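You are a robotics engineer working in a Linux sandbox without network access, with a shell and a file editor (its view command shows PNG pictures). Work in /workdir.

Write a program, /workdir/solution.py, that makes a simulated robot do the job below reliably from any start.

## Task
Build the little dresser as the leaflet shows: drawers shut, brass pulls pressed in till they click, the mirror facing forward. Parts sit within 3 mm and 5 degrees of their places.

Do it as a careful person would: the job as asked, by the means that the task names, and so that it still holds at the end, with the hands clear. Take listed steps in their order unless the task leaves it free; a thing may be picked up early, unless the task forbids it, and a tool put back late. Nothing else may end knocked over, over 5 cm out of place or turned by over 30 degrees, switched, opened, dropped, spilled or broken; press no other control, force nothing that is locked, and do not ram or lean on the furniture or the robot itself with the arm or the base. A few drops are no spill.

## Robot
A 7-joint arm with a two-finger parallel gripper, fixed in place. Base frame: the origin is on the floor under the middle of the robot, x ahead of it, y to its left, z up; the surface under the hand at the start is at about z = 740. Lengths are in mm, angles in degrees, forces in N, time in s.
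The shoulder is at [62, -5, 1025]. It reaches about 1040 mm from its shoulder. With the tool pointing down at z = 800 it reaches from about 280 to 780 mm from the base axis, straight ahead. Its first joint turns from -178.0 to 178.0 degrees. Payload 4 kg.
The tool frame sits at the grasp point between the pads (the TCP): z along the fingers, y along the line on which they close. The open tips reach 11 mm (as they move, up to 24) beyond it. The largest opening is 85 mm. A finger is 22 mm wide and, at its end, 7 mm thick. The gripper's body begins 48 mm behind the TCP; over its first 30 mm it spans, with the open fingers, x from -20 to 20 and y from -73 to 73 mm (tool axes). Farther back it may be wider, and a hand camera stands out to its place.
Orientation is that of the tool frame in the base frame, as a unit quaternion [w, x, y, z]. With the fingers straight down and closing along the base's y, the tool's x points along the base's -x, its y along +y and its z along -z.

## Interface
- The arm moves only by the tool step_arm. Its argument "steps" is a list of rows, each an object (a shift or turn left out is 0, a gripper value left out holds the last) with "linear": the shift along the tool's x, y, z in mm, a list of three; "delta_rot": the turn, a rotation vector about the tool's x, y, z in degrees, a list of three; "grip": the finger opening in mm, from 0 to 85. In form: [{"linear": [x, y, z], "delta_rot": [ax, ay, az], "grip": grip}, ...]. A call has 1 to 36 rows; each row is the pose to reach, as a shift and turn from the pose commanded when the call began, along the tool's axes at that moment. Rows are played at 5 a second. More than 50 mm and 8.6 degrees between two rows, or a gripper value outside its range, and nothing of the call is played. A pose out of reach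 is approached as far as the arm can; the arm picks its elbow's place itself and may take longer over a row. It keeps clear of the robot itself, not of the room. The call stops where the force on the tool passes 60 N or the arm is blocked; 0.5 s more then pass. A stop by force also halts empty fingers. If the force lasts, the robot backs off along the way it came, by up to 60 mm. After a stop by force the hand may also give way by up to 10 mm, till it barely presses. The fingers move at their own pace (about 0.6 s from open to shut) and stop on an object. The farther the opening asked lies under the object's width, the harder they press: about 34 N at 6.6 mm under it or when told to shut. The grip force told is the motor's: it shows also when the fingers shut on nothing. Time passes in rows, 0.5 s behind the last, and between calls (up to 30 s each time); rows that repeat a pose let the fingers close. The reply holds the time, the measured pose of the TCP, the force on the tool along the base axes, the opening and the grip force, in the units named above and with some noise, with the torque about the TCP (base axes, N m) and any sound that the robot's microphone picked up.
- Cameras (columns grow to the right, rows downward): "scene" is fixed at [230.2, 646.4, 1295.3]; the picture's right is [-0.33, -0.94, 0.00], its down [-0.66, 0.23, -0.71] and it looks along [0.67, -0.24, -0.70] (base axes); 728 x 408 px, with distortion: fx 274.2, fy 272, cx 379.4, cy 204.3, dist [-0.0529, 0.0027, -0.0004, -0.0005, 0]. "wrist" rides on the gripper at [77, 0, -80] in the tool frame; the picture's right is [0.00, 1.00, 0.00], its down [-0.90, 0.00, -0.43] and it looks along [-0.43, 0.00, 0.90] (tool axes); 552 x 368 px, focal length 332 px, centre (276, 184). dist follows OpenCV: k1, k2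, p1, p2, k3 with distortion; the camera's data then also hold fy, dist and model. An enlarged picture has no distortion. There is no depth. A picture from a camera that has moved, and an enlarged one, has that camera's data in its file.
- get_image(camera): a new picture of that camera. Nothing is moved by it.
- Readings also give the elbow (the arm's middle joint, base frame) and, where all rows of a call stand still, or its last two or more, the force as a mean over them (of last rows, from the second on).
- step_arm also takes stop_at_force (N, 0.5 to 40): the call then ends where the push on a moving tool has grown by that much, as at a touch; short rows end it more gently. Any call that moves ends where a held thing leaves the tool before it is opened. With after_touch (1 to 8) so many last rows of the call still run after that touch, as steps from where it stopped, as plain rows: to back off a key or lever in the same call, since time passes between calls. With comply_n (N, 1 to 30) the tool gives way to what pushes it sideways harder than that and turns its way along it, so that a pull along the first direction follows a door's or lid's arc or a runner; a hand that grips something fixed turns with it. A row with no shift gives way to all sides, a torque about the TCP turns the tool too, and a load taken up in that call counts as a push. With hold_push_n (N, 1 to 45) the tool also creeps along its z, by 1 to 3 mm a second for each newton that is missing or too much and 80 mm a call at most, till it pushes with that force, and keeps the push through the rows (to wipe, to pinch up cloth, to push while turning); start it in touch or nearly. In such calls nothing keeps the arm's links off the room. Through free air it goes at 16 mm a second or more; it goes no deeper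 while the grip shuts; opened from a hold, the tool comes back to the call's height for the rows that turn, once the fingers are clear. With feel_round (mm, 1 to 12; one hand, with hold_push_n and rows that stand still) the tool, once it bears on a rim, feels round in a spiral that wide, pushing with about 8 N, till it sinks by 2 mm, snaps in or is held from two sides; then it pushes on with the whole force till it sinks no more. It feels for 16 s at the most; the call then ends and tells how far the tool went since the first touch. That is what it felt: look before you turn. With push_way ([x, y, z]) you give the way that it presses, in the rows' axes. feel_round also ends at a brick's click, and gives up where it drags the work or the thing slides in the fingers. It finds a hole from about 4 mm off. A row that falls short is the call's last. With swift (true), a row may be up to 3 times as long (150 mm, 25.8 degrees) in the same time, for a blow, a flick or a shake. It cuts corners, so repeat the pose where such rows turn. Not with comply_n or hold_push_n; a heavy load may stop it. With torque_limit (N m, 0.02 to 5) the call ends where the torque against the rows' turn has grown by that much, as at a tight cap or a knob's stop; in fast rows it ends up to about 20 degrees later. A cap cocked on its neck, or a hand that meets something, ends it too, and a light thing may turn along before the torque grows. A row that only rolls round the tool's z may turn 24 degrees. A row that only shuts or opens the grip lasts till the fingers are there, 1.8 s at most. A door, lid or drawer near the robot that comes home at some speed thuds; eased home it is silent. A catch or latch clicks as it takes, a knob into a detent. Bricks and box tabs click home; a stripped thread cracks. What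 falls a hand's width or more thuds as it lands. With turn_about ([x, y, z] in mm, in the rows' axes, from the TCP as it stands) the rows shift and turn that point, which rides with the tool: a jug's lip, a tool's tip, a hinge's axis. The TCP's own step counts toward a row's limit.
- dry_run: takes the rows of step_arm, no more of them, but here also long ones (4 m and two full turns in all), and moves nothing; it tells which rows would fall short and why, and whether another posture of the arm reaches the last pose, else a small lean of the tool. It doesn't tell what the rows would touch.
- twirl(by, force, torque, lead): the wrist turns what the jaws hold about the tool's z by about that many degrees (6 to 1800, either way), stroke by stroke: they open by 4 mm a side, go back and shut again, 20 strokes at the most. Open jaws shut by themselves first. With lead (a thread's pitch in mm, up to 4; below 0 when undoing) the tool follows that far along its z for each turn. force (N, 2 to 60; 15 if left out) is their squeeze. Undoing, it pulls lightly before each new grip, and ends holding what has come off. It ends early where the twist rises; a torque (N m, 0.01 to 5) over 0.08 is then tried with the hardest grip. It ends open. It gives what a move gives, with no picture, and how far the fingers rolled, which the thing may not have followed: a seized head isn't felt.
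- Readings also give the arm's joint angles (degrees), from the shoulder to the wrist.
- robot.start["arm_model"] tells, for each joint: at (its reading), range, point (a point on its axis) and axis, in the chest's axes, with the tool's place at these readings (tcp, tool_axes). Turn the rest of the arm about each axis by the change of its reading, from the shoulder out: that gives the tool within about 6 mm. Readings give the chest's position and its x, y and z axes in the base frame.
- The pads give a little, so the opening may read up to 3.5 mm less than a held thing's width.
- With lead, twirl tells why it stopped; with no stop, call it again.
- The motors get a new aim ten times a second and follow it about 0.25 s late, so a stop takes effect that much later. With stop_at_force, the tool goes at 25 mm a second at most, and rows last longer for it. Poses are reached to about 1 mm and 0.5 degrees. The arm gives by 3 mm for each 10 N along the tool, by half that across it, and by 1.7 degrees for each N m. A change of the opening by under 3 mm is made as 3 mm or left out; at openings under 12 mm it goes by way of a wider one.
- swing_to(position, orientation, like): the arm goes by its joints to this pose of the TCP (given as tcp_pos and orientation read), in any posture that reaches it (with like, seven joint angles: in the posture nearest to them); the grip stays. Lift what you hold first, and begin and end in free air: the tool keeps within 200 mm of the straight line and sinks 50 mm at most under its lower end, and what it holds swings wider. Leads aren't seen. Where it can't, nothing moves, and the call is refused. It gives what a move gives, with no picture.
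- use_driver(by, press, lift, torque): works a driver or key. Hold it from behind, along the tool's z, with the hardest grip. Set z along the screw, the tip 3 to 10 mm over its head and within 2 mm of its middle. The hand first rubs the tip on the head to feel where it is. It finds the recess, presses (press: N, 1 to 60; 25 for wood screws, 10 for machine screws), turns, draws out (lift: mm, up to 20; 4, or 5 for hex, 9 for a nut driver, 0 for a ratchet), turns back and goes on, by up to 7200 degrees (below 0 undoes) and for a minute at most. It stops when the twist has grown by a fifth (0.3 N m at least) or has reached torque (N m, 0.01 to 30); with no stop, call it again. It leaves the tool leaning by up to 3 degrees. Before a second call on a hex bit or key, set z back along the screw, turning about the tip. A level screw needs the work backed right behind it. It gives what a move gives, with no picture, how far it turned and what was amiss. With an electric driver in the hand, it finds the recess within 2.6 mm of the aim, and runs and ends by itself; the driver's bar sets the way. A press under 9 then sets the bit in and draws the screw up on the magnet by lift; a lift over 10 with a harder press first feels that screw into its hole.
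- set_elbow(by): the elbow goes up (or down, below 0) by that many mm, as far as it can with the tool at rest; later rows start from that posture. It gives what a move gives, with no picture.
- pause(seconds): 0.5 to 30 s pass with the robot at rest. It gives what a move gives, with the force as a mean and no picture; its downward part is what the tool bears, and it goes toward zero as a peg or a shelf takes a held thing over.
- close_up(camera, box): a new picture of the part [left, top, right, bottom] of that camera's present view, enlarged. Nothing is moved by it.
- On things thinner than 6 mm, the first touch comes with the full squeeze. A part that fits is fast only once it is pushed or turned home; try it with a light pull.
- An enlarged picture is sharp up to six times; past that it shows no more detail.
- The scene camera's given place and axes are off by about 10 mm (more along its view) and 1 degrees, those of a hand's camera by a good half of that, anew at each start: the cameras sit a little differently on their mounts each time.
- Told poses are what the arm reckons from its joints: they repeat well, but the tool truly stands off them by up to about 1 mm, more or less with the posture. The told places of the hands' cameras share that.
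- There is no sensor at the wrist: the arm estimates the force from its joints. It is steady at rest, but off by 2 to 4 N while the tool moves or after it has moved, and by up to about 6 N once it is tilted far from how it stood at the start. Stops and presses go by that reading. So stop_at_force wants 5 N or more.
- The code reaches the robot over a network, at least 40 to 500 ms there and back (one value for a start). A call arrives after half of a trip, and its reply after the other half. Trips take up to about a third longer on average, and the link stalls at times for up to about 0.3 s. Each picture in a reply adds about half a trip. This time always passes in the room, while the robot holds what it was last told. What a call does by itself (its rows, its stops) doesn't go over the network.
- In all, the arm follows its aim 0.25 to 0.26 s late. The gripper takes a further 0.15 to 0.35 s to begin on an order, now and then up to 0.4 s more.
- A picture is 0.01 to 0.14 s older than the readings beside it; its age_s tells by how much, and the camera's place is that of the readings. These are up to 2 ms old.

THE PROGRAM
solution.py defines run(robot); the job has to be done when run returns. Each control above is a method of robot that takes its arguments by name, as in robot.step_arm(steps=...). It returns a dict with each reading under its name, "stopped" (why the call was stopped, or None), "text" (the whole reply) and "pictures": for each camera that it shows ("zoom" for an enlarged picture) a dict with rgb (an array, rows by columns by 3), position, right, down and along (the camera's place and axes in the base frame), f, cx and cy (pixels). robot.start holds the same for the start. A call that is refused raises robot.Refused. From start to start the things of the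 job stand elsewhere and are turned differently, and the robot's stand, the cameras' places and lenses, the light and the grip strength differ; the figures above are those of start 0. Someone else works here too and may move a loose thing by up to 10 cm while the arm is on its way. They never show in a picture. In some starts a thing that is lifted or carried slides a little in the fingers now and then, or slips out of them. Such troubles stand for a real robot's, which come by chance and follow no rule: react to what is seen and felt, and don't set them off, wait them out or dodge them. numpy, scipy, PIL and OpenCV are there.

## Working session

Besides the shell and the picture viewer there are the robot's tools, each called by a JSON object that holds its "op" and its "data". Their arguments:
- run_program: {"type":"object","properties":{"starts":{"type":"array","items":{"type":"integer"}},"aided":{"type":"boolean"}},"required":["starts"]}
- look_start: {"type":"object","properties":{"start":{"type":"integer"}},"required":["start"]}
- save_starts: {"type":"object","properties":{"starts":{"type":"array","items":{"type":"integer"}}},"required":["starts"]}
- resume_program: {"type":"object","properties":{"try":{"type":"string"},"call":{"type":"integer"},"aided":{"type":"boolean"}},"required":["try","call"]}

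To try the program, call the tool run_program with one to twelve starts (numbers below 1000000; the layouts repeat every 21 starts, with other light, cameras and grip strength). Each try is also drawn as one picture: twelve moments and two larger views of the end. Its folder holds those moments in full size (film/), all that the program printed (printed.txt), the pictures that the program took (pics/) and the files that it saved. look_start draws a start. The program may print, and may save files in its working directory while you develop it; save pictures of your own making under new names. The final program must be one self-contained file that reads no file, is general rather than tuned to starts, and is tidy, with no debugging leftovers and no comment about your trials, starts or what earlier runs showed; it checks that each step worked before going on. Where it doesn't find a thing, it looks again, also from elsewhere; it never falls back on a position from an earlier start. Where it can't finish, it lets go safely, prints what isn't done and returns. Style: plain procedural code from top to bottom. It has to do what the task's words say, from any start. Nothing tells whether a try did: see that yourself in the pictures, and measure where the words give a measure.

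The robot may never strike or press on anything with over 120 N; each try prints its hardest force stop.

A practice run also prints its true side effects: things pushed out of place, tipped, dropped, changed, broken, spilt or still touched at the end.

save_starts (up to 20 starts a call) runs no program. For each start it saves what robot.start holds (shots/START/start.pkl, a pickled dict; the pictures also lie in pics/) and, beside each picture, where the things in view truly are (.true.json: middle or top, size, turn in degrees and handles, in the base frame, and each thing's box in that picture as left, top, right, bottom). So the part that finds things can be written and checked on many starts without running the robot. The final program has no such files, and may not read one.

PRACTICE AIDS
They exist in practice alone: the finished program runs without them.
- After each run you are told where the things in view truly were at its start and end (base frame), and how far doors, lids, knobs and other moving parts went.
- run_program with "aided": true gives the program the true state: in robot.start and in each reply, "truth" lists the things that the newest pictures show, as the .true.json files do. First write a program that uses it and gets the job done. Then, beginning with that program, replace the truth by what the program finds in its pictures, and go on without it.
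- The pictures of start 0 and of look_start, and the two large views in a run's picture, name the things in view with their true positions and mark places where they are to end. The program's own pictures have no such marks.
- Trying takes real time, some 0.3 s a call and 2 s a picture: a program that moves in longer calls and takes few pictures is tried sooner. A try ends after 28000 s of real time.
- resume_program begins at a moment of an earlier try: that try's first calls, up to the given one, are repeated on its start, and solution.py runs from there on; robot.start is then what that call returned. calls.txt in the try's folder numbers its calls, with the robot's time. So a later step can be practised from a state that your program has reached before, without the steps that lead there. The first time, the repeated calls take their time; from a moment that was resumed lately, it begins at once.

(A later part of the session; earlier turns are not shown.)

```bash
cd /workdir && cat src/c_arm.py
```

```text
# ---------------------------------------------------------------- the arm and its ways

UPPER_ARM, FOREARM, HAND = 420.8, 314.4, 309.5
LOWEST = np.array([-175, -126, -175, 12, -175, -117, -175])
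HIGHEST = np.array([175, 126, 175, 145, 175, 117, 175])
MAST = np.array([-110, 175])
SWIVELS = np.arange(-80.0, 81, 10)
MOUNT = shift(77, 0, -80) @ turn(y=-25.5) @ turn(z=90)

state = SimpleNamespace()


def begin(robot):
    """Sets up what the program knows at the start."""
    state.robot = robot
    state.reply = robot.start
    state.aim = measured()
    state.opening = 85
    state.shoulder = np.array(robot.start["chest position"]) + (60, 0, 0)
    state.table = 740.0
    state.camera_error = np.eye(4)
    state.unseen = 220
    state.poses = {}
    state.riders = {"plinth": {}, **deepcopy(STOCK)}
    state.stances = {name: np.eye(4) for name in PLACES}
    state.lost = {}
    state.sounds = ""
    state.held = None
    state.random = np.random.default_rng(0)


def measured():
    w, x, y, z = state.reply["orientation"]
    return pose(state.reply["tcp_pos"], Rotation.from_quat((x, y, z, w)).as_rotvec(degrees=True))


def tips(opening):
    """How far the finger tips stand out beyond the TCP."""
    return np.sqrt(57.15 ** 2 - (opening / 2 - 5.5) ** 2) - 32.7


@cache
def hand_boxes(opening):
    pad, tip = opening / 2, tips(opening)
    boxes = (block(-20, 20, -73, 73, -78, tip - 62, GREY) + block(-30, 30, -66, 66, -100, -78, GREY)
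             + block(-38, 38, -38, 38, -160, -100, GREY) + block(-46, 46, -46, 46, -355, -160, GREY)
             + block(0, 88, -46, 46, -170, -128, GREY) + block(-56, -30, -22, 22, -122, -80, GREY))
    for side in (-1, 1):
        boxes += (block(-11, 11, side * pad, side * (pad + 8), tip - 20, tip, GREY)
                  + block(-13.5, 13.5, side * pad, side * (pad + 20), tip - 38, tip - 20, GREY)
                  + block(-19.5, 19.5, side * pad, side * min(pad + 42, 74), tip - 62, tip - 38, GREY))
    return np.array(boxes + block(38, 100, -22, 22, -115, -68, GREY))


@cache
def hand_corners(opening):
    return np.concatenate([list(product(*box[:6].reshape(3, 2))) for box in hand_boxes(opening)])


def about(axis, angles):
    return Rotation.from_euler(axis, np.reshape(angles, (-1, 1))).as_matrix()


def links(joints):
    """The axes of the upper arm and of the forearm for rows of joint angles."""
    q = np.radians(np.atleast_2d(joints)).T
    upper = about("z", q[0]) @ about("y", q[1])
    return upper, upper @ about("z", -q[2]) @ about("y", q[3])


def tool_at(joints):
    """The tool's poses for rows of joint angles."""
    q = np.radians(np.atleast_2d(joints)).T
    upper, fore = links(joints)
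    hand = fore @ about("z", -q[4]) @ about("y", q[5]) @ about("z", np.pi - q[6])
    tools = np.tile(np.eye(4), (len(hand), 1, 1))
    tools[:, :3, :3] = hand
    tools[:, :3, 3] = state.shoulder + (UPPER_ARM * upper + FOREARM * fore + HAND * hand)[:, :, 2]
    return tools


def off_mast(joints):
    """How far the arm's middle line stays from the mast on the robot's stand."""
    upper, fore = links(joints)
    elbow = UPPER_ARM * upper[:, None, :2, 2]
    shares = np.linspace(0, 1, 9)[:, None]
    line = np.concatenate([shares * elbow, elbow + shares * FOREARM * fore[:, None, :2, 2]], 1)
    return np.linalg.norm(line - MAST, axis=2).min(1)


def joints_for(tool):
    """The joint angles for a pose, a row for each swivel, and their margins to the limits."""
    wrist = tool[:3, 3] - HAND * tool[:3, 2] - state.shoulder
    bend = (wrist @ wrist - UPPER_ARM ** 2 - FOREARM ** 2) / (2 * UPPER_ARM * FOREARM)
    q3 = np.radians(SWIVELS)
    q4 = np.full(len(q3), np.arccos(np.clip(bend, -1, 1)))
    x, y = FOREARM * np.sin(q4) * np.cos(q3), -FOREARM * np.sin(q4) * np.sin(q3)
    z = UPPER_ARM + FOREARM * np.cos(q4)
    out = np.sqrt(np.maximum(x ** 2 + z ** 2 - wrist[2] ** 2, 0))
    q2 = np.arctan2(out, wrist[2]) - np.arctan2(x, z)
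    q1 = np.arctan2(wrist[1], wrist[0]) - np.arctan2(y, out)
    shoulder = np.degrees([q1, q2, q3, q4]).T
    hand = links(shoulder)[1].transpose(0, 2, 1) @ tool[:3, :3]
    q5 = -np.arctan2(hand[:, 1, 2], hand[:, 0, 2])
    q6 = np.arccos(np.clip(hand[:, 2, 2], -1, 1))
    q7 = np.arctan2(hand[:, 2, 1], hand[:, 2, 0])
    joints = np.c_[shoulder, np.degrees([q5, q6, q7]).T]
    margin = np.minimum.reduce([np.minimum(joints - LOWEST, HIGHEST - joints).min(1), joints[:, 5],
                                (out - 100) / 4, (off_mast(joints) - 90) / 2])
    return joints, margin - 30 * max(bend - 1, 0)


def posture(*tools):
    """The joint angles for the first pose, in the swivel that suits all the poses, and its ease."""
    joints, margins = zip(*(joints_for(tool) for tool in tools))
    ease = np.minimum(np.min(margins, 0), 25) - 0.08 * np.abs(SWIVELS)
    ease[np.ptp(joints, axis=0).max(1) > 120] = -99
    best = ease.argmax()
    return joints[0][best], ease[best]


def solids(frames, boxes):
    """The middles, axes and half sizes of the boxes at each of the frames."""
    frames = np.reshape(frames, (-1, 4, 4))
    low, high = boxes[:, 0:6:2], boxes[:, 1:6:2]
    middles = (low + high) / 2 @ frames[:, :3, :3].transpose(0, 2, 1) + frames[:, None, :3, 3]
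    return (middles.reshape(-1, 3), np.repeat(frames[:, :3, :3], len(boxes), 0),
            np.tile((high - low) / 2, (len(frames), 1)))


def joined(*many):
    """Several sets of solids as one."""
    return [np.concatenate(column) for column in zip(*many)]


def obstacles(without=()):
    """The table, the robot's foot and all known things but the held one."""
    fixed = block(*(state.shoulder[[0, 0, 1, 1]] + (-60, 60, -60, 60)), 0, 1090, GREY)
    if "table" not in without:
        fixed += block(-2000, 2000, -2000, 2000, 0, state.table + state.unseen, GREY)
    return joined(solids(np.eye(4), np.array(fixed)),
                  *(solids(frame, boxes_of(name)) for name, frame in state.poses.items()
                    if name != state.held and name not in without))


def clearance(frames, boxes, others):
    """For each frame, how far the boxes stay from the other solids; told up to 40 mm."""
    middle, axes, half = solids(frames, boxes)
    gaps = np.full(len(middle), 40.0)
    local = np.einsum("ijk,jkl->ijl", middle[:, None] - others[0], others[1])
    rough = np.linalg.norm(np.maximum(np.abs(local) - others[2], 0), axis=2)
    i, j = np.nonzero(rough - np.linalg.norm(half, axis=1)[:, None] < 40)
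    own = axes[i].transpose(0, 2, 1) @ others[1][j]
    plain = np.broadcast_to(np.eye(3), own.shape)
    across = np.cross(own[:, :, None], plain[:, None]).reshape(-1, 9, 3)
    across[np.linalg.norm(across, axis=2) < 1e-3] = (0, 0, 1)
    across /= np.linalg.norm(across, axis=2, keepdims=True)
    ways = np.concatenate([own, plain, across], 1)
    room = (np.abs(ways @ local[i, j, :, None]) - np.abs(ways) @ others[2][j, :, None]
            - np.abs(ways @ own.transpose(0, 2, 1)) @ half[i, :, None])
    np.minimum.at(gaps, i, room.max((1, 2)))
    return gaps.reshape(-1, len(boxes)).min(1)


def room_along(tools, others):
    """The clearance of the hand and of what it holds at each of these poses."""
    gaps = clearance(tools, hand_boxes(state.opening), others)
    if state.held:
        gaps = np.minimum(gaps, clearance(tools @ state.grasp, boxes_of(state.held), others))
    return gaps


def lose(name, frame):
    """Notes that a part is missing, and where it last was."""
    state.lost[name] = middle_of(name, frame)
    for table in (state.poses, state.stances, *state.riders.values()):
        table.pop(name, None)


def heed(reply, aim):
    """Takes in the reply to a move; tells whether the move ran to its end."""
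    state.reply = reply
    state.sounds += str(reply.get("heard", ""))
    state.aim = measured() if reply["stopped"] else aim
    if state.held and (reply["gripper_width"] < state.hold.width - 4.5
                       or "left the tool" in str(reply["stopped"])):
        name, state.held = state.held, None
        lose(name, state.aim @ state.grasp)
        raise Trouble(f"the {name} slipped out of the fingers")
    return not reply["stopped"]


def settle():
    heed(state.robot.pause(seconds=0.6), state.aim)


def grip(opening):
    """Opens or shuts the fingers with the tool at rest; tells how wide they stand then."""
    heed(state.robot.step_arm(steps=3 * [{"grip": opening}]), state.aim)
    state.opening = max(opening, state.reply["gripper_width"])
    return state.reply["gripper_width"]


def follow(tools, **options):
    """Moves the tool through these poses, one a row; tells whether nothing stopped it."""
    for first in range(0, len(tools), 33):
        batch = list(tools[first:first + 33])
        steps = [offset(state.aim, tool) for tool in batch + 2 * batch[-1:]]
        rows = [{"linear": list(by[:3]), "delta_rot": list(by[3:])} for by in steps]
        if not heed(state.robot.step_arm(steps=rows, **options), batch[-1]):
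            return False
    return True


def slide(goal, pace=20.0, **options):
    """Moves the tool straight to a pose, `pace` mm a row; tells whether nothing stopped it."""
    by = offset(state.aim, goal)
    count = int(max(np.linalg.norm(by[:3]) / pace, np.linalg.norm(by[3:]) / 4) + 1)
    return follow([moved(state.aim, by * (i + 1) / count) for i in range(count)], **options)


def creep(goal, force, pace=2.0):
    """Moves straight and slowly till the tool is there or meets this force; tells what is left."""
    slide(goal, pace, stop_at_force=force)
    return apart(measured(), goal)[0]


def waypoint(tool, height, reach):
    """The pose raised to a height and drawn in to a reach."""
    result = tool.copy()
    out = tool[:2, 3] - state.shoulder[:2]
    result[:2, 3] -= out * max(1 - reach / np.linalg.norm(out), 0)
    result[2, 3] = max(tool[2, 3], height)
    return result


def route(start, end):
    """Postures that lead from one to the other, as clear of all things as can be."""
    others = obstacles()
    ends = tool_at([start, end])
    gaps = room_along(ends, others)
    routes = [[start, end]]
    for height, reach in product((930, 1000, 1070, 1140, 1210), (800, 600, 500, 420)):
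        raised = []
        for joints, tool in zip((start, end), ends):
            options, margins = joints_for(waypoint(tool, height, reach))
            cost = np.abs(options - joints).max(1) - 3 * np.minimum(margins, 10)
            raised.append([options[cost.argmin()]] if margins[cost.argmin()] > 3 else [])
        routes += [[start, *raised[0], *raised[1], end]] if all(raised) else []
        routes += [[start, *one, end] for one in raised if one]
    routes += [[start, np.r_[(start[0] + end[0]) / 2, 20, 0, 80, 0, 70, (start[6] + end[6]) / 2], end]]
    routes.sort(key=lambda way: np.linalg.norm(np.diff(way, axis=0), axis=1).sum())
    best, best_share = None, 0.1
    for way in routes:
        path = np.concatenate([np.linspace(a, b, int(np.abs(b - a).max() / 2.5) + 3)
                               for a, b in zip(way, way[1:])])
        if off_mast(path).min() < min(88, off_mast(start)[0] - 5):
            continue
        tools = tool_at(path)
        gone = np.linalg.norm(tools[:, None, :3, 3] - ends[:, :3, 3], axis=2)
        need = np.clip((0.7 * gaps + 0.15 * gone).min(1), 3, 35)
        share = (room_along(tools, others) / need).min()
        if share > best_share:
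            best, best_share = way, share
        if share >= 1:
            break
    return best


def swing(tool, joints):
    """Moves to a nearby pose by the joints, or else straight."""
    x, y, z, w = Rotation.from_matrix(tool[:3, :3]).as_quat()
    try:
        reply = state.robot.swing_to(position=list(tool[:3, 3]), orientation=[w, x, y, z],
                                     like=list(joints))
        arrived = heed(reply, tool)
    except state.robot.Refused:
        arrived = slide(tool)
    if not arrived:
        raise Trouble(f"the arm was stopped on its way: {state.reply['stopped']}")


def travel(goal, *later):
    """Takes the tool through free air to a pose, in a posture that also reaches the later ones.

    Tells whether there was a clear way.
    """
    end, ease = posture(goal, *later)
    way = route(np.array(state.reply["joint angles"]), end) if ease > 0 else None
    if way is None:
        return False
    stops = []
    for a, b in zip(way, way[1:]):
        count = int(np.ceil(np.abs((b - a) / (40, 30, 40, 40, 40, 40, 90)).max() - 0.05))
        stops += list(np.linspace(a, b, count + 1)[1:])
    for joints in stops[:-1]:
        swing(tool_at(joints)[0], joints)
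    swing(goal, end)
    settle()
    return True
```

```bash
cd /workdir && cat src/d_sight.py
```

```text
# ---------------------------------------------------------------- seeing

# Each colour as a line of points (log red/green, log green/blue), with the table's grey at zero.
HUES = {GREY: [(-0.01, 0), (0.03, 0.04)], GREEN: [(-0.11, 0.06), (-0.45, 0.25)],
        RED: [(0.36, 0.1), (0.58, 0.3), (0.68, 0.6), (0.85, 1.4)],
        PALE: [(0.17, 0.26), (0.27, 0.42), (0.36, 0.4), (0.42, 0.6)],
        PURPLE: [(0.4, -0.15), (1.2, -0.3)], BRASS: [(0.17, 0.6), (0.3, 1.0), (0.45, 1.7)]}


def colour_table():
    """How likely each colour is, over a grid of hues in steps of 0.02 from -1."""
    grid = np.stack(np.meshgrid(*2 * [np.arange(150) * 0.02 - 1], indexing="ij"), 2)
    distance = []
    for line in HUES.values():
        points = np.concatenate([np.linspace(a, b, 20) for a, b in zip(line, line[1:])])
        distance.append(np.linalg.norm((grid[:, :, None] - points) * (1, 0.7), axis=3).min(2))
    likely = np.exp((np.min(distance, 0) - distance) / 0.025)
    likely /= likely.sum(0)
    return np.stack([*likely, np.full((150, 150), 0.5)], 2).astype(np.float32)


def colour_at(boxes, points):
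    """The colour of the box that each point lies in, or -1."""
    inside = ((points[:, None] > boxes[:, 0:6:2]) & (points[:, None] < boxes[:, 1:6:2])).all(2)
    return np.where(inside.any(1), boxes[inside.argmax(1), 6], -1)


def box_edges(boxes):
    """Points on the outer edges and colour borders: places, ways, ways out, and edge numbers."""
    found = [np.zeros((0, 9))]
    for box, axis, i, j in product(boxes, range(3), (0, 1), (0, 1)):
        u, v = (axis + 1) % 3, (axis + 2) % 3
        low, high = box[2 * axis] + 1, box[2 * axis + 1] - 1
        count = int((high - low) / 1.5)
        points = np.zeros((max(count, 0), 3))
        points[:, axis] = low + (np.arange(count) + 0.5) / max(count, 1) * (high - low)
        points[:, u], points[:, v] = box[2 * u + i], box[2 * v + j]
        corners = np.array([0.3 * (a * np.eye(3)[u] + b * np.eye(3)[v])
                            for a, b in product((-1, 1), repeat=2)])
        around = np.array([colour_at(boxes, points + corner) for corner in corners])
        filled = (around >= 0).sum(0)
        keep = (filled == 1) | ((filled < 4) & (around > box[6]).any(0))
        found.append(np.c_[points, np.tile(np.eye(3)[axis], (len(points), 1)),
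                           (around < 0).T @ corners][keep])
    points, ways, outward = np.split(np.concatenate(found), 3, axis=1)
    numbers = np.unique(np.c_[points * (1 - ways), outward].round(1), axis=0, return_inverse=True)[1]
    return points, ways, outward, numbers.ravel()


def box_skin(boxes):
    """Points spread over the outer faces: places, normals as long as their areas, and colours."""
    found = []
    for box, axis, end in product(boxes, range(3), (0, 1)):
        low, size = box[0:6:2], box[1:6:2] - box[0:6:2]
        area = size.prod() / size[axis]
        count = int(4 * np.sqrt(area)) + 1
        shares = np.insert((np.arange(1, count + 1)[:, None] * (0.7549, 0.5698)) % 1, axis, end, 1)
        points, normal = low + shares * size, (2 * end - 1) * np.eye(3)[axis]
        rows = np.c_[points, np.tile([*normal * area / count, box[6]], (count, 1))]
        found.append(rows[colour_at(boxes, points + 0.1 * normal) < 0])
    rows = np.concatenate(found)
    return rows[:, :3], rows[:, 3:6], rows[:, 6].astype(int)


COLOUR_TABLE = colour_table()
SKINS = {kind: box_skin(boxes) for kind, boxes in BOXES.items()}
# A pull is round: it has no edges to go by.
EDGES = {kind: box_edges(boxes[:0] if kind == "pull" else boxes) for kind, boxes in BOXES.items()}


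def hues(rgb):
    logs = np.log(cv2.GaussianBlur(rgb.astype(np.float32), (0, 0), 0.7) + 6)
    return logs[..., :2] - logs[..., 1:]


def white_of(rgb):
    """The hue of the grey things in a picture."""
    all_hues = hues(rgb)[rgb.min(2) > 50]
    white = np.array([0, 0.05])
    for width in (0.12, 0.08, 0.05):
        white = np.median(all_hues[np.abs(all_hues - white).max(1) < width], 0)
    return white


def project(view, points):
    """The pixels of points that are given in the camera's frame."""
    return view.centre + view.focus * points[..., :2] / np.maximum(points[..., 2:], 1)


def view_of(shot):
    """A picture with its camera, its colours and its gradients; the fingers are blanked out."""
    told = pose(shot["position"])
    told[:3, :3] = Rotation.from_matrix(np.c_[shot["right"], shot["down"], shot["along"]]).as_matrix()
    view = SimpleNamespace(told=told, tool=told @ inverse(MOUNT), focus=shot["f"], rgb=shot["rgb"],
                           centre=np.array([shot["cx"], shot["cy"]]) - 0.5)
    covered = np.zeros(view.rgb.shape[:2], np.uint8)
    for box in hand_boxes(state.reply["gripper_width"]):
        if box[4] > -60:
            corners = apply(inverse(MOUNT @ state.camera_error), list(product(*box[:6].reshape(3, 2))))
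            cv2.fillConvexPoly(covered, cv2.convexHull(project(view, corners).astype(np.int32)), 1)
    view.free = cv2.dilate(covered, np.ones((7, 7), np.uint8)) == 0
    view.free[[0, 1, -2, -1]] = view.free[:, [0, 1, -2, -1]] = False
    cells = np.clip((hues(view.rgb) - state.white + 1.01) / 0.02, 0, 149).astype(int)
    view.colours = COLOUR_TABLE[cells[..., 0], cells[..., 1]]
    view.colours[~view.free] = 0.4
    smooth = cv2.GaussianBlur(view.rgb.astype(np.float32), (0, 0), 0.6)
    level = cv2.GaussianBlur(smooth.mean(2), (0, 0), 6)[..., None] + 25
    view.slopes = [cv2.Scharr(smooth, -1, *order) / 32 / level * view.free[..., None]
                   for order in ((1, 0), (0, 1))]
    return view


def look(box=None):
    """A view from the hand camera, or an enlarged part of it."""
    if box is None:
        view = view_of(state.robot.get_image(camera="wrist")["pictures"]["wrist"])
    else:
        view = view_of(state.robot.close_up(camera="wrist", box=box)["pictures"]["zoom"])
    state.aim = view.tool
    if state.held:
        state.poses[state.held] = view.tool @ state.grasp
    return view


def camera_of(view):
    return view.told @ state.camera_error


def pixels_of(view, points):
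    return project(view, apply(inverse(camera_of(view)), points))


def rays_of(view, pixels):
    """The points that these pixels show at a depth of 1."""
    flat = (np.reshape(pixels, (-1, 2)) - view.centre) / view.focus
    return apply(camera_of(view), np.c_[flat, np.ones(len(flat))])


def pixel_index(view, pixels):
    """Row and column of the nearest pixels; those outside fall on the blanked border."""
    spots = np.clip(np.rint(pixels), 0, np.array(view.free.shape[::-1]) - 1).astype(int)
    return spots[..., 1], spots[..., 0]


def cast(eye, points, things):
    """Where rays from the eye through the points first hit (1 is at the point), and what colour."""
    rays = points - eye
    first = np.where(rays[:, 2] < 0, (state.table - 2 - eye[2]) / np.minimum(rays[:, 2], -1e-6), 1e6)
    colour = np.full(len(rays), GREY)
    for name, frame in things.items():
        boxes = boxes_of(name)
        start, ways = apply(inverse(frame), eye), rays @ frame[:3, :3] + 1e-9
        low, high = ((boxes[:, i:6:2] - start) / ways[:, None] for i in (0, 1))
        enter, leave = np.minimum(low, high).max(2), np.maximum(low, high).min(2)
        enter[(enter >= leave) | (enter < 0)] = np.inf
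        nearer = enter.min(1) < first
        first[nearer], colour[nearer] = enter.min(1)[nearer], boxes[enter.argmin(1), 6][nearer]
    return first, colour


def things_near(point, distance=260):
    return {name: frame for name, frame in state.poses.items()
            if np.linalg.norm(frame[:2, 3] - point[:2]) < distance or name == state.held}


def edge_lines(name, things, view, reach):
    """Short search lines across those edges of one of the things that should show in a view.

    Along each line, `evidence` tells how well an edge between the expected colours shows.
    """
    points, ways, outward, numbers = EDGES[kind_of(name)]
    camera, frame = camera_of(view), things[name]
    seen = apply(inverse(camera) @ frame, points)
    pixels = project(view, seen)
    along = project(view, apply(inverse(camera) @ frame, points + ways)) - pixels
    length = np.linalg.norm(along, axis=1) + 1e-9
    spaced = np.diff(np.floor(np.cumsum(np.minimum(length * 1.5 / 5, 1))), prepend=0) > 0
    keep = np.nonzero(spaced & view.free[pixel_index(view, pixels)] & (seen[:, 2] > 30))[0]
    keep = keep[cast(camera[:3, 3], apply(frame, (points + outward)[keep]), things)[0] > 0.999]
    if len(keep) < 4:
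        return None
    seen, pixels, along = seen[keep], pixels[keep], along[keep] / length[keep, None]
    edge = numbers[keep] + 1000 * list(things).index(name)
    normal = along[:, ::-1] * (-1, 1)

    probes = pixels + np.array([-3.5, -1.2, 1.2, 3.5])[:, None, None] * normal
    beyond_a, a, b, beyond_b = cast(camera[:3, 3], rays_of(view, probes), things)[1].reshape(4, -1)
    stride = 0.5 if reach <= 8 else 1.0
    steps = np.arange(-int(reach), int(reach) + 0.1, stride)
    spots = (pixels[:, None] + steps[:, None] * normal[:, None]).astype(np.float32)
    gx, gy = (sum(cv2.remap(slope, (spots + by * along[:, None]).astype(np.float32), None,
                            cv2.INTER_LINEAR) for by in (-1.5, 0, 1.5)) / 3 for slope in view.slopes)
    across = np.linalg.norm(gx * normal[:, None, :1] + gy * normal[:, None, 1:], axis=2)
    strength = across ** 3 / ((gx ** 2 + gy ** 2).sum(2) + 1e-6)
    before, after = (pixel_index(view, spots + by * normal[:, None]) for by in (-2, 2))
    a0, a1, b0, b1 = (view.colours[(*at, colour[:, None])] for colour in (a, b) for at in (before, after))
    border = np.maximum(a0 * (1 - a1) * (a != GREY)[:, None], b1 * (1 - b0) * (b != GREY)[:, None])
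    agreement = np.where((a == b)[:, None], 0.5 * np.maximum(a0, a1), border)
    evidence = strength / (strength + 0.05) * (0.15 + 0.85 * agreement)
    keep = (a != b) | ((a == beyond_a) & (b == beyond_b))
    return SimpleNamespace(view=view, steps=steps, **{key: value[keep] for key, value in dict(
        seen=seen, pixels=pixels, normal=normal, edge=edge,
        strength=strength, evidence=evidence, border=a != b).items()})


def sensitivity(lines, pivot):
    """How many pixels each edge point moves along its line per mm and per degree at the pivot."""
    x, y, z = lines.seen.T
    nx, ny = lines.normal.T
    to_pivot = inverse(pivot) @ camera_of(lines.view)
    way = (np.c_[nx, ny, -(nx * x + ny * y) / z] * (lines.view.focus / z)[:, None]) @ to_pivot[:3, :3].T
    return np.c_[way, np.radians(np.cross(apply(to_pivot, lines.seen), way))]


def nearest_edges(lines, width):
    """For each line the offset of the likeliest edge, and how much it counts."""
    left, middle, right = lines.strength[:, :-2], lines.strength[:, 1:-1], lines.strength[:, 2:]
    worth = lines.evidence[:, 1:-1] * ((middle >= left) & (middle > right))
    best = np.arange(len(worth)), (worth / (1 + (lines.steps[1:-1] / width) ** 2)).argmax(1)
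    fine = 0.5 * (left - right)[best] / np.minimum((left - 2 * middle + right)[best], -1e-9)
    return lines.steps[1:-1][best[1]] + np.clip(fine, -1, 1) * np.diff(lines.steps)[0], worth[best]


def with_riders(name, frame):
    """A thing's pose, with those of the parts that are in it or on it."""
    return {name: frame, **{part: frame @ place for part, place in state.riders.get(name, {}).items()}}


def note(name, frame):
    """Notes where a thing is; what rides on it goes along."""
    state.poses.update(with_riders(name, frame))
    for stand, riders in state.riders.items():
        if name in riders:
            riders[name] = inverse(state.poses[stand]) @ frame


def fit(name, frame, views, spread, pivot=None):
    """Fits a thing's edges to the views, from a guess that may be off by `spread` at the pivot.

    Gives the pose, the share of the expected edges that were found there, and the matches.
    """
    pivot = frame if pivot is None else pivot
    spread = np.array(spread, float)
    error = np.zeros(6)

    def lines_now(scale):
        group = with_riders(name, moved(pivot, error) @ inverse(pivot) @ frame)
        things = {**things_near(frame[:3, 3]), **group}
        doubt = 2.5 * scale * (spread[:3].max() + 1.5 * spread[3:].max())
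        found = [edge_lines(part, things, view, np.clip(doubt * view.focus / np.linalg.norm(
            middle_of(part, place) - view.told[:3, 3]), 5, 60))
            for part, place in group.items() for view in views]
        return [(lines, sensitivity(lines, moved(pivot, error))) for lines in found
                if lines and len(lines.seen)]

    for scale in (1, 0.6, 0.3, 0.12):
        trials = state.random.normal(size=(1200, 6)) * spread * scale
        trials[:300] *= 0.3
        score = -0.5 * (((error + trials) / spread) ** 2).sum(1)
        for lines, slope in lines_now(scale):
            moves = slope @ trials.T
            width = np.maximum(0.3 * moves.std(1), 0.8)[:, None, None]
            fade = 1 + ((lines.steps[:, None] - lines.steps) / width) ** 2
            cells = np.rint((moves - lines.steps[0]) / np.diff(lines.steps)[0]).astype(int)
            score += 2 * np.take_along_axis((lines.evidence[:, None] / fade).max(2),
                                            np.clip(cells, 0, len(lines.steps) - 1), 1).sum(0)
        error += trials[np.argsort(-score)[:4]].mean(0)

    for width in (2.5, 1.5, 1.2):
        matches = [(lines, slope, *nearest_edges(lines, width)) for lines, slope in lines_now(0)]
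        if not matches:
            return frame, 0, []
        slope, gap, worth = (np.concatenate(column) for column in list(zip(*matches))[1:])
        scale = np.concatenate([m[0].view.focus / m[0].seen[:, 2] for m in matches])
        noise = np.hypot(0.5, 0.25 * scale)
        # Each edge may be off as a whole, by its rounding or its lighting.
        edge = np.unique(np.concatenate([m[0].edge for m in matches]), return_inverse=True)[1]
        terms = np.c_[slope, np.eye(edge.max() + 1)[edge] * np.hypot(0.2, 0.2 * scale)[:, None]]
        firmness = np.r_[spread ** -2, np.ones(edge.max() + 1)]
        step = np.zeros(6)
        for _ in range(5):
            weight = 4 * worth / (1 + ((gap - slope @ step) / (width * noise)) ** 2) ** 2
            step = np.linalg.solve(terms.T * weight @ terms + np.diag(firmness), terms.T @ (weight * gap)
                                   - firmness * np.pad(error, (0, edge.max() + 1)))[:6]
        error += step
    border = np.concatenate([m[0].border for m in matches])
    hit = (np.abs(gap - slope @ step) < 2.2 * noise) & (worth > np.where(border, 0.15, 0.08))
    counts = np.where(border, 1, 0.3)
    return moved(pivot, error) @ inverse(pivot) @ frame, counts @ hit / (counts.sum() + 2), matches


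def colour_match(name, frame, view, moves=np.zeros((1, 3)), rays=300):
    """How well a view shows the colours of a thing at this pose, for each of some small shifts."""
    things = with_riders(name, frame)
    targets = []
    for part, place in things.items():
        boxes = boxes_of(part)
        picks = boxes[state.random.integers(len(boxes), size=rays // len(things))]
        targets.append(apply(place, state.random.uniform(picks[:, 0:6:2] - 8, picks[:, 1:6:2] + 8)))
    targets = np.concatenate(targets)
    colour = cast(camera_of(view)[:3, 3], targets, things)[1]
    middle = middle_of(name, frame)
    pixels = pixels_of(view, targets) + (pixels_of(view, middle + moves) - pixels_of(view, middle))[:, None]
    weight = (colour != GLASS) / np.maximum(np.bincount(colour)[colour], rays / 12)
    return view.colours[(*pixel_index(view, pixels), colour)] @ weight / max(weight.sum(), 2)


def best_view(point, views):
    """The view that shows the surroundings of a point most freely."""
    ring = point + 70 * np.array(list(product((-1, -0.4, 0.4, 1), (-1, -0.4, 0.4, 1), (0,))))
    return max(views, key=lambda view: view.free[pixel_index(view, pixels_of(view, ring))].mean()
               - np.linalg.norm(view.told[:3, 3] - point) / 3000)


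def search(name, views, around, radius):
    """A few poses on the table, best first, at which the views show the colours of a thing."""
    rest = RESTING.get(kind_of(name), np.eye(4))
    middle = middle_of(name, rest)
    group = with_riders(name, rest)
    own = np.setdiff1d(np.concatenate([boxes_of(part)[:, 6] for part in group]), (GREY, GLASS))
    others = obstacles(without=[*group, "table", "leaflet"])
    square = np.array(list(product(np.linspace(-1, 1, 9), np.linspace(-1, 1, 9), (0,))))
    found = []
    for x, y in product(np.arange(-radius, radius + 1, 50), repeat=2):
        spot = np.array([around[0] + x, around[1] + y, state.table + middle[2]])
        if (not 180 < np.linalg.norm((spot - state.shoulder)[:2]) < 950
                or clearance(shift(*spot), np.array([[-1, 1, -1, 1, -99, 1]]), others) < 0):
            continue
        view = best_view(spot, views)
        at = pixel_index(view, pixels_of(view, spot + max(35, middle[2]) * square))
        if (view.colours[at][:, own.astype(int)].sum(1) * view.free[at]).mean() > 0.08:
            for yaw in range(0, 360, 10):
                frame = shift(*spot) @ turn(z=yaw) @ shift(*-middle) @ rest
                scores = colour_match(name, frame, view, 24 * square)
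                found.append((scores.max(), shift(*24 * square[scores.argmax()]) @ frame))
    distinct = []
    for score, frame in sorted(found, key=lambda entry: -entry[0]):
        if score < 0.55 or len(distinct) == 4:
            break
        if (all(d > 40 or a > 35 for d, a in (apart(frame, other) for other in distinct))
                and clearance(frame, boxes_of(name), others) > -12):
            distinct.append(frame)
    return distinct


def face_right_way(name, view):
    """Turns the noted top or pull holder half round if its holes or pins show on the other side."""
    def fitness(frame):
        if name == "top":
            holes = pixels_of(view, apply(frame, list(product((-72, -68, 68, 72), (35, 39), (20,)))))
            return -view.rgb[pixel_index(view, holes)][view.free[pixel_index(view, holes)], 0].mean()
        heads = apply(frame, list(product((-46, -34, -6, 6, 34, 46), (-10, -7), (16,))))
        return view.colours[pixel_index(view, pixels_of(view, heads))][:, BRASS].mean()

    if name in ("top", "pull holder"):
        note(name, max(state.poses[name], state.poses[name] @ turn(z=180), key=fitness))


def find(name, views, around, radius):
    """Looks for a thing on the table and notes its pose; tells whether it was found."""
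    best_merit, best = 0.9 if name == "leaflet" else 1.25, None
    for frame in search(name, views, around, radius):
        view = best_view(middle_of(name, frame), views)
        for spread in ((6, 6, 2, 0.4, 0.4, 4), (2, 2, 2, 0.4, 0.4, 1.5)):
            frame, share, _ = fit(name, frame, [view], spread)
        merit = share + colour_match(name, frame, view, rays=2000)[0]
        if merit > best_merit:
            best_merit, best = merit, (frame, view)
    if best:
        note(name, best[0])
        face_right_way(name, best[1])
    return best is not None


def pad_middle(view):
    """How far beside the TCP the pads' middle shows, by the lines where rubber and metal meet."""
    opening = state.reply["gripper_width"]
    lines = []
    for side in (-1, 1):
        y, z = np.meshgrid(side * (opening / 2 + np.arange(-1, 4.5, 0.1)),
                           tips(opening) - np.arange(10, 30))
        pixels = pixels_of(view, apply(view.tool, np.stack([np.full(y.shape, 11), y, z], 2)))
        light = cv2.remap(view.rgb.mean(2), pixels.astype(np.float32), None, cv2.INTER_CUBIC).mean(0)
        lines.append(np.average(y[0], weights=np.maximum(np.gradient(light), 1e-3) ** 3))
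    return np.mean(lines)


def solve_camera(sightings, plinth):
    """The camera's error on its mount and the plinth's pose that suit the fits of all views."""
    def misses(x):
        found = []
        for frame, (lines, _, gap, worth) in sightings:
            to_camera = inverse(moved(lines.view.told, x[:6])) @ moved(plinth, x[6:])
            seen = apply(to_camera @ inverse(frame) @ camera_of(lines.view), lines.seen)
            miss = ((project(lines.view, seen) - lines.pixels) * lines.normal).sum(1) - gap
            found.append(miss * np.sqrt(worth))
        return found

    spread = np.array([3, 3, 3, 0.3, 0.3, 0.3, 20, 20, 0.5, 0.03, 0.03, 5])
    x = least_squares(lambda x: np.concatenate([*misses(x), x / spread]), np.zeros(12),
                      loss="soft_l1", f_scale=0.7).x
    return moved(np.eye(4), x[:6]), moved(plinth, x[6:]), max(np.median(np.abs(m)) for m in misses(x))


def upright(frame):
    return shift(*frame[:3, 3]) @ turn(z=bearing(frame[:3, 0]))


def resting(name, frame):
    """The nearest pose in which the thing rests on the table."""
    return (shift(z=state.table - frame[2, 3]) @ upright(frame)
            @ RESTING.get(kind_of(name), np.eye(4)))
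```

```bash
cd /workdir && cat src/dd_loose.py src/e_round.py
```

```text
# ---------------------------------------------------------------- seeing a part in any pose

QUARTER_TURNS = np.array([turn(*by) for by in Rotation.create_group("O").as_rotvec(degrees=True)])
RIMS = np.array([(radius * np.cos(angle), y, radius * np.sin(angle))
                 for radius, y in ((6.5, -14), (7.55, -13.55), (8, -12.5), (8, -1.5), (7.55, -0.45), (6.5, 0),
                                   (2.7, 7), (1.8, 8))
                 for angle in np.arange(40) * np.pi / 20])


def spread_out(image, radii):
    """Lets the peaks of an image fade out over these radii."""
    return np.max([cv2.dilate(image, cv2.getStructuringElement(cv2.MORPH_ELLIPSE, (2 * r + 1,) * 2))
                   * np.float32(1 - i / len(radii)) for i, r in enumerate(radii)], 0)


def clues(name, view):
    """What a view shows that the known things, apart from this one, do not account for.

    `colours` tells by pixel and colour how much a surface there would explain, `edges` does so
    by pixel and direction, coarsely and finely, and `depth` tells how far off the known things are.
    """
    things = {other: frame for other, frame in state.poses.items() if other != name}
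    height, width = view.free.shape
    grid = np.stack(np.meshgrid(np.arange(1.5, width, 4), np.arange(1.5, height, 4)), 2)
    depth, colour = (cv2.resize(np.float32(found).reshape(grid.shape[:2]), (width, height),
                                interpolation=cv2.INTER_NEAREST)
                     for found in cast(camera_of(view)[:3, 3], rays_of(view, grid), things))
    expected = cv2.dilate(np.float32(colour[..., None] == np.arange(GLASS)), np.ones((7, 7)))
    colours = view.colours - (view.colours[..., :GLASS] * expected).max(2, keepdims=True)
    colours[..., GLASS] = 0
    colours[~view.free] = 0

    explained = np.zeros(view.free.shape, np.uint8)
    for lines in filter(None, (edge_lines(other, things, view, 5) for other in things)):
        explained[pixel_index(view, lines.pixels)] = 1
    explained = cv2.dilate(explained, np.ones((6, 6), np.uint8))[..., None]
    gx, gy = view.slopes
    across = np.stack([np.linalg.norm(gy * np.cos(angle) - gx * np.sin(angle), axis=2)
                       for angle in np.float32(np.arange(8) * np.pi / 8)], 2)
    strength = across ** 5 / ((gx ** 2 + gy ** 2).sum(2, keepdims=True) ** 2 + 1e-9)
    evidence = strength / (strength + 0.06)
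    colours -= 1.5 * explained * evidence.max(2, keepdims=True)
    evidence *= 1 - np.float32(0.7) * explained
    edges = [(spread_out(evidence, radii) - 0.2) * view.free[..., None]
             for radii in ((1, 3, 5, 8), (0, 1, 2))]
    return SimpleNamespace(view=view, colours=colours, edges=edges,
                           depth=cv2.dilate(depth, np.ones((5, 5))))


def likeness(name, frames, all_clues, fine=True, most=600):
    """How well a part at each of these poses would account for the clues; goes by `most` points."""
    (points, normals, colours), (corners, ways, outward, _) = (
        [column[::len(column) // most + 1] for column in table[kind_of(name)]]
        for table in (SKINS, EDGES))
    skin_step, edge_step = (len(table[kind_of(name)][0]) // most + 1 for table in (SKINS, EDGES))
    scores = []
    for batch in np.array_split(frames, len(frames) * most // 100000 + 1):
        score = 0
        for clue in all_clues:
            local = np.float32(inverse(camera_of(clue.view)) @ batch)
            axes, origin = local[:, :3, :3].transpose(0, 2, 1), local[:, None, :3, 3]
            eye = -origin @ local[:, :3, :3]

            seen = np.float32(points) @ axes + origin
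            at = pixel_index(clue.view, project(clue.view, seen))
            area = np.maximum(eye[:, 0] @ normals.T - (points * normals).sum(1), 0)
            area *= (seen[..., 2] < clue.depth[at] + 8) / np.maximum(seen[..., 2], 20) ** 3
            score += 0.1 * skin_step * clue.view.focus ** 2 * (area * clue.colours[(*at, colours)]).sum(1)

            seen = np.float32(corners) @ axes + origin
            pixels = project(clue.view, seen)
            at = pixel_index(clue.view, pixels)
            dx, dy = np.moveaxis(project(clue.view, seen + np.float32(ways) @ axes) - pixels, 2, 0)
            shown = ((eye - corners) * outward > 0).any(2) & (seen[..., 2] < clue.depth[at] + 8)
            direction = np.rint(np.arctan2(dy, dx) * 8 / np.pi).astype(int) % 8
            score += 1.5 * edge_step * (np.hypot(dx, dy) * shown * clue.edges[fine][(*at, direction)]).sum(1)
        scores.append(score)
    return np.concatenate(scores)


def jitter(frames, pivot, spread, count):
    """For each pose, itself and others that are shifted and turned at random at a point of the part."""
    steps = state.random.normal(size=(len(frames) * count, 6)) * spread
    steps *= state.random.uniform(0.2, 1.3, (len(steps), 1))
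    steps[::count] = 0
    moves = np.tile(np.eye(4), (len(steps), 1, 1))
    moves[:, :3, :3] = Rotation.from_rotvec(steps[:, 3:], degrees=True).as_matrix()
    moves[:, :3, 3] = steps[:, :3]
    return np.repeat(frames, count, 0) @ pivot @ moves @ inverse(pivot)


def climb(name, frames, all_clues, pivot, spread, rounds, **detail):
    """Improves each of the poses by random steps that get smaller; gives them best first."""
    frames = np.reshape(frames, (-1, 4, 4))
    for scale in np.geomspace(1, 0.2, rounds):
        trials = jitter(frames, pivot, scale * np.array(spread), 30)
        scores = likeness(name, trials, all_clues, **detail).reshape(-1, 30)
        frames = trials[scores.argmax(1) + 30 * np.arange(len(frames))]
    return frames[np.argsort(-scores.max(1))]


def proof(name, frame, view):
    """How well the edges of a part show at this pose; a short edge counts nearly like a long one."""
    lines = edge_lines(name, {**things_near(frame[:3, 3]), name: frame}, view, 5)
    if not lines or not len(lines.seen):
        return 0
    gap, worth = nearest_edges(lines, 1.5)
    noise = np.hypot(0.65, 0.33 * view.focus / lines.seen[:, 2])
    found = np.minimum(worth / np.where(lines.border, 0.35, 0.15), 1) * np.exp(-0.5 * (gap / noise) ** 2)
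    _, edge, counts = np.unique(lines.edge, return_inverse=True, return_counts=True)
    return np.sum(np.where(lines.border, found - 0.55, found / 2 - 0.2) / np.sqrt(counts[edge]))


def fit_pull(name, frame, views, spread):
    """Fits the outline of a pull to the brass patch nearest to it in each view.

    Gives the pose, and by how many mm the outlines still differ.
    """
    ways = about("z", np.arange(32) * np.pi / 16)[:, :2, 0]
    pivot = shift(*middle_of(name))
    spread = np.array(spread)
    reaches = []
    for view in views:
        colours = clues(name, view).colours
        labels = cv2.connectedComponents(np.uint8(colours[..., BRASS] + colours[..., PALE] > 0.2))[1]
        pixels = np.argwhere(labels)[:, ::-1]
        if len(pixels):
            middle = middle_of(name, frame)
            scale = view.focus / np.linalg.norm(middle - view.told[:3, 3])
            distance = np.linalg.norm(pixels - pixels_of(view, middle), axis=1) / scale
            patch = np.bincount(labels[labels > 0], 1 / (64 + distance ** 2)).argmax()
            reaches.append((view, scale, (pixels[labels[labels > 0] == patch] @ ways.T).max(0) + 0.4))

    def pose_for(x):
        return frame @ moved(pivot, x * spread) @ inverse(pivot)

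    def misses(x):
        return np.concatenate([((pixels_of(view, apply(pose_for(x), RIMS)) @ ways.T).max(0) - reach) / scale
                               for view, scale, reach in reaches] + [0.15 * x])

    best = min((least_squares(misses, start, loss="soft_l1", f_scale=0.2)
                for start in np.outer((0, -1, 1), (0, 0, 0, 0, 0, 1))), key=lambda result: result.cost)
    return pose_for(best.x), np.abs(best.fun[:-6]).mean() if reaches else np.inf


def guesses(name, clue, count):
    """Random poses in which a fallen part could lie where a view shows its colours."""
    size = np.ptp(corners_of(name), axis=0)
    own = np.maximum(clue.colours[..., np.unique(SKINS[kind_of(name)][2])].max(2), 0)
    weight = cv2.GaussianBlur(own, (0, 0), np.median(size) / 10 + 1).ravel().astype(float) ** 2 + 1e-4
    spots = state.random.choice(len(weight), count, p=weight / weight.sum())
    eye = camera_of(clue.view)[:3, 3]
    rays = rays_of(clue.view, np.column_stack(np.unravel_index(spots, own.shape)[::-1])) - eye
    ground = np.maximum(eye[2] + rays[:, 2] * clue.depth.ravel()[spots], state.table)

    chance = np.abs(QUARTER_TURNS[:, 2, :3]) @ (1 / size)
    faces = QUARTER_TURNS[state.random.choice(24, count, p=chance / chance.sum()), :3, :3]
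    tilts = state.random.normal(size=(count, 3)) * state.random.choice((0, 10, 25), (count, 1))
    frames = np.tile(np.eye(4), (count, 1, 1))
    frames[:, :3, :3] = (about("z", state.random.uniform(0, 2 * np.pi, count))
                         @ Rotation.from_rotvec(tilts, degrees=True).as_matrix() @ faces)
    height = ground + np.abs(frames[:, 2, :3]) @ size / 2 + state.random.choice((0, 0, 20), count)
    frames[:, :3, 3] = eye + rays * ((height - eye[2]) / np.minimum(rays[:, 2], -0.1))[:, None]
    return frames @ shift(*-middle_of(name))


def coverage(name, frame, clue):
    """The area that a part at this pose would fill in a view, and the share of it that shows so."""
    view = clue.view
    pixels = pixels_of(view, corners_of(name, frame))
    grid = np.stack(np.meshgrid(*np.linspace(pixels.min(0), pixels.max(0), 80).T), 2).reshape(-1, 2)
    at = pixel_index(view, grid)
    depth, colour = cast(camera_of(view)[:3, 3], rays_of(view, grid), {name: frame})
    shown = (colour != GREY) & (colour != GLASS) & (depth < clue.depth[at] + 8) & view.free[at]
    area = np.ptp(pixels, axis=0).prod() * np.sum((depth[shown] / view.focus) ** 2) / len(grid)
    return area, clue.colours[(*at, colour)][shown].sum() / max(shown.sum(), 1)


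def locate(name, views, guess=None):
    """The pose in which the views best show a part, however it lies, and how convincing that is."""
    all_clues = [clues(name, view) for view in views]
    pivot = shift(*middle_of(name))
    extent = np.ptp(corners_of(name), axis=0)
    size = np.linalg.norm(extent)
    others = obstacles(without=[name, "table"])

    def best_of(frames, count, **detail):
        return frames[np.argsort(-likeness(name, frames, all_clues, **detail))[:count]]

    def spread(share):
        return share * np.repeat((size, 90), 3)

    def fitted(frame):
        if kind_of(name) == "pull":
            frame = fit_pull(name, frame, views, (3, 3, 3, 15, 0, 15))[0]
        else:
            frame = fit(name, frame, views, (3, 3, 3, 1.5, 1.5, 1.5), frame @ pivot)[0]
        sunk = max(-clearance(frame, boxes_of(name), others)[0],
                   state.table - apply(frame, SKINS[kind_of(name)][0])[:, 2].min())
        merit = np.mean([proof(name, frame, clue.view) + 2 * np.prod(coverage(name, frame, clue)) / size
                         for clue in all_clues])
        return frame, merit - 0.5 * max(sunk - 2.5, 0)

    frames = np.concatenate([best_of(guesses(name, clue, 5000), 15, fine=False, most=100)
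                             for clue in all_clues])
    if guess is not None:
        frames = np.concatenate([frames, guess[None]])
    frames = climb(name, frames, all_clues, pivot, spread(0.1), 12, fine=False, most=150)
    # A part looks much the same when it is turned over.
    overturns = pivot @ QUARTER_TURNS @ inverse(pivot)
    frames = best_of((frames[:6:2, None] @ overturns).reshape(-1, 4, 4), 72 if size < 30 else 30, fine=False)
    frames = climb(name, frames, all_clues, pivot, spread(0.05), 10, fine=False, most=250)
    frames = climb(name, frames[:12], all_clues, pivot, spread(0.02), 10)
    found = [fitted(frame) for frame in frames[:6]]
    alike = np.abs(np.abs(QUARTER_TURNS[:, :3, :3]) @ extent - extent).max(1) < 0.1 * size
    found += [fitted(frame) for frame in max(found, key=lambda entry: entry[1])[0] @ overturns[alike]]
    frame, merit = max(found, key=lambda entry: entry[1])
    areas, shares = np.transpose([coverage(name, frame, clue) for clue in all_clues])
    return frame, areas @ shares / (areas.sum() + size), merit


# ---------------------------------------------------------------- looking round

LOOSE = ("plinth", "drawer 1", "drawer 2", "drawer 3", "top", "rack", "post holder", "pull holder",
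         "leaflet")
SWEEPS = (np.linspace(-45, 85, 5), np.linspace(-70, 110, 7))


def viewpoint(point, heading, slant, distance):
    """The tool's pose from which the camera looks at a point, `slant` off the vertical."""
    tool = downward(heading, slant + 25.5)
    camera = tool @ MOUNT
    return shift(*(point - distance * camera[:3, 2] - camera[:3, 3])) @ tool


def views_from(tools, most=99):
    """Views from the first of these poses that the arm can get to."""
    views = []
    for tool in tools:
        if (len(views) < most and posture(tool)[1] > 3
                and room_along(tool[None], obstacles())[0] > 20 and travel(tool)):
            views.append(look())
    return views


def views_of(name, frame, distance, most):
    """A few views from above of a thing at this pose, from ways that differ."""
    point = middle_of(name, frame)
    screens = {other: place for other, place in things_near(point).items()
               if other not in with_riders(name, frame)}
    outward = bearing(point - state.shoulder)
    views, ways = [], []
    for slant, heading in ((-5, 0), *product((-28, 25), (70, -70, 0, 110, -110, 35, -35, 150, -150))):
        tool = viewpoint(point, outward + heading, slant, distance)
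        camera = tool @ MOUNT
        if (len(views) < most and all(way @ camera[:3, 2] < 0.93 for way in ways)
                and cast(camera[:3, 3], point[None], screens)[0] > 1 - 60 / distance
                and (found := views_from([tool]))):
            views += found
            ways.append(camera[:3, 2])
    return views


def keep_above(height):
    """Lifts the hand over a height above the table and keeps it there, since things stand unseen."""
    state.unseen = 0
    if height and apply(state.aim, hand_corners(state.opening))[:, 2].min() < state.table + height + 20:
        plain = shift(*state.aim[:3, 3]) @ downward(bearing(state.aim[:3, 3] - state.shoulder))
        for tool, reach in product((state.aim, plain), (700, 550, 450)):
            if travel(waypoint(tool, state.table + height + 100, reach)):
                break
    state.unseen = height


def sweep(azimuths):
    """Views of the whole table, the near half first."""
    views = []
    for reach, slant, order in ((420, -5, 1), (720, 25, -1)):
        views += views_from([viewpoint(
            apply(turn(z=azimuth), (reach, 0, state.table)) + state.shoulder * (1, 1, 0),
            azimuth, slant, 530) for azimuth in azimuths[::order]])
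    return views


def survey():
    """Sweeps the camera over the table until all things of the kit are found."""
    views = []
    for azimuths in SWEEPS:
        views += sweep(azimuths)
        missing = [name for name in LOOSE
                   if name not in state.poses and not find(name, views, state.shoulder, 900)]
        if not missing:
            break
    if set(missing) - {"leaflet"}:
        raise Trouble(f"not found: {', '.join(missing)}")
    state.unseen = 0
    return views


def find_again(name):
    """Looks for a thing that is no longer where it stood on the table; tells whether it was found."""
    before = state.poses[name]
    middle = middle_of(name, before)
    keep_above(0 if name in STEPS else 180)
    views, found = [], False
    for distance, most, radius in ((480, 1, 150), (540, 3, 300)):
        if not found:
            views += views_of(name, before, distance, most)
            found = bool(views) and find(name, views, middle, radius)
    if found and name == "plinth" and apart(before, state.poses[name])[1] > 90:
        note(name, state.poses[name] @ turn(z=180))
    state.unseen = 0
    return found


def seek(name):
    """Looks for a missing part, near where it last was and then all over the table."""
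    last = shift(*state.lost[name][:2], state.table + 20) @ shift(*-middle_of(name))
    distance = 130 + np.linalg.norm(np.ptp(corners_of(name), axis=0))
    for azimuths in (None, *SWEEPS):
        keep_above(150)
        views = views_of(name, last, 300 + distance / 2, 3) if azimuths is None else sweep(azimuths)
        frame = locate(name, views)[0] if views else None
        for _ in range(2 * (frame is not None)):
            state.poses[name], state.unseen = frame, 0
            views = views_of(name, frame, distance, 4)
            del state.poses[name]
            guess, (frame, share, _) = frame, locate(name, views, frame) if views else (frame, 0, 0)
            if np.linalg.norm(middle_of(name, frame) - middle_of(name, guess)) < 40:
                break
        if frame is not None and share > 0.3:
            del state.lost[name]
            return note(name, tidied(name, frame))
    state.unseen = 0
    raise Trouble(f"the {name} is not to be found")


def calibrate():
    """Finds how the camera sits on the hand, from views of the plinth from all sides."""
    for _ in range(3):
        plinth = resting("plinth", state.poses["plinth"])
        outward = bearing(plinth[:3, 3] - state.shoulder)
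        views = views_from([viewpoint(
            apply(shift(*plinth[:3, 3]) @ turn(z=outward), (x, y, 0)), outward + heading, slant, distance)
            for heading, slant, distance, x, y in (
                (130, 0, 320, 0, 0), (90, -25, 350, 0, -50), (45, 0, 290, -50, 40),
                (0, 15, 310, 50, -60), (0, -25, 400, 0, 70), (-45, -25, 350, -60, -40),
                (-90, 5, 300, 60, 30), (-130, -15, 330, 0, 0), (-60, -20, 200, -30, -50),
                (0, -20, 190, 50, 40), (60, -20, 200, -40, 50))])
        sightings = []
        for view in views:
            frame = fit("plinth", plinth, [view], (9, 9, 5, 0.8, 0.8, 1.5))[0]
            frame, share, matches = fit("plinth", frame, [view], (2, 2, 2, 0.5, 0.5, 0.5))
            if share > 0.5:
                sightings.append((frame, matches[0]))
        if len(sightings) >= max(4, len(views) - 1):
            error, plinth, miss = solve_camera(sightings, plinth)
            if miss < 0.6:
                state.camera_error = error
                state.pad_middle = np.median([pad_middle(view) for view in views])
                return note("plinth", resting("plinth", plinth))
        if not find_again("plinth"):
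            break
    raise Trouble("the views of the plinth do not agree")


def refine(name, views, spread=(2.5, 2.5, 0.7, 0.15, 0.15, 1)):
    """Measures a thing on the table anew; tells whether it is still about where it was."""
    frame, share, _ = fit(name, resting(name, state.poses[name]), views, spread)
    if share > 0.5:
        note(name, frame)
    return share > 0.5
```

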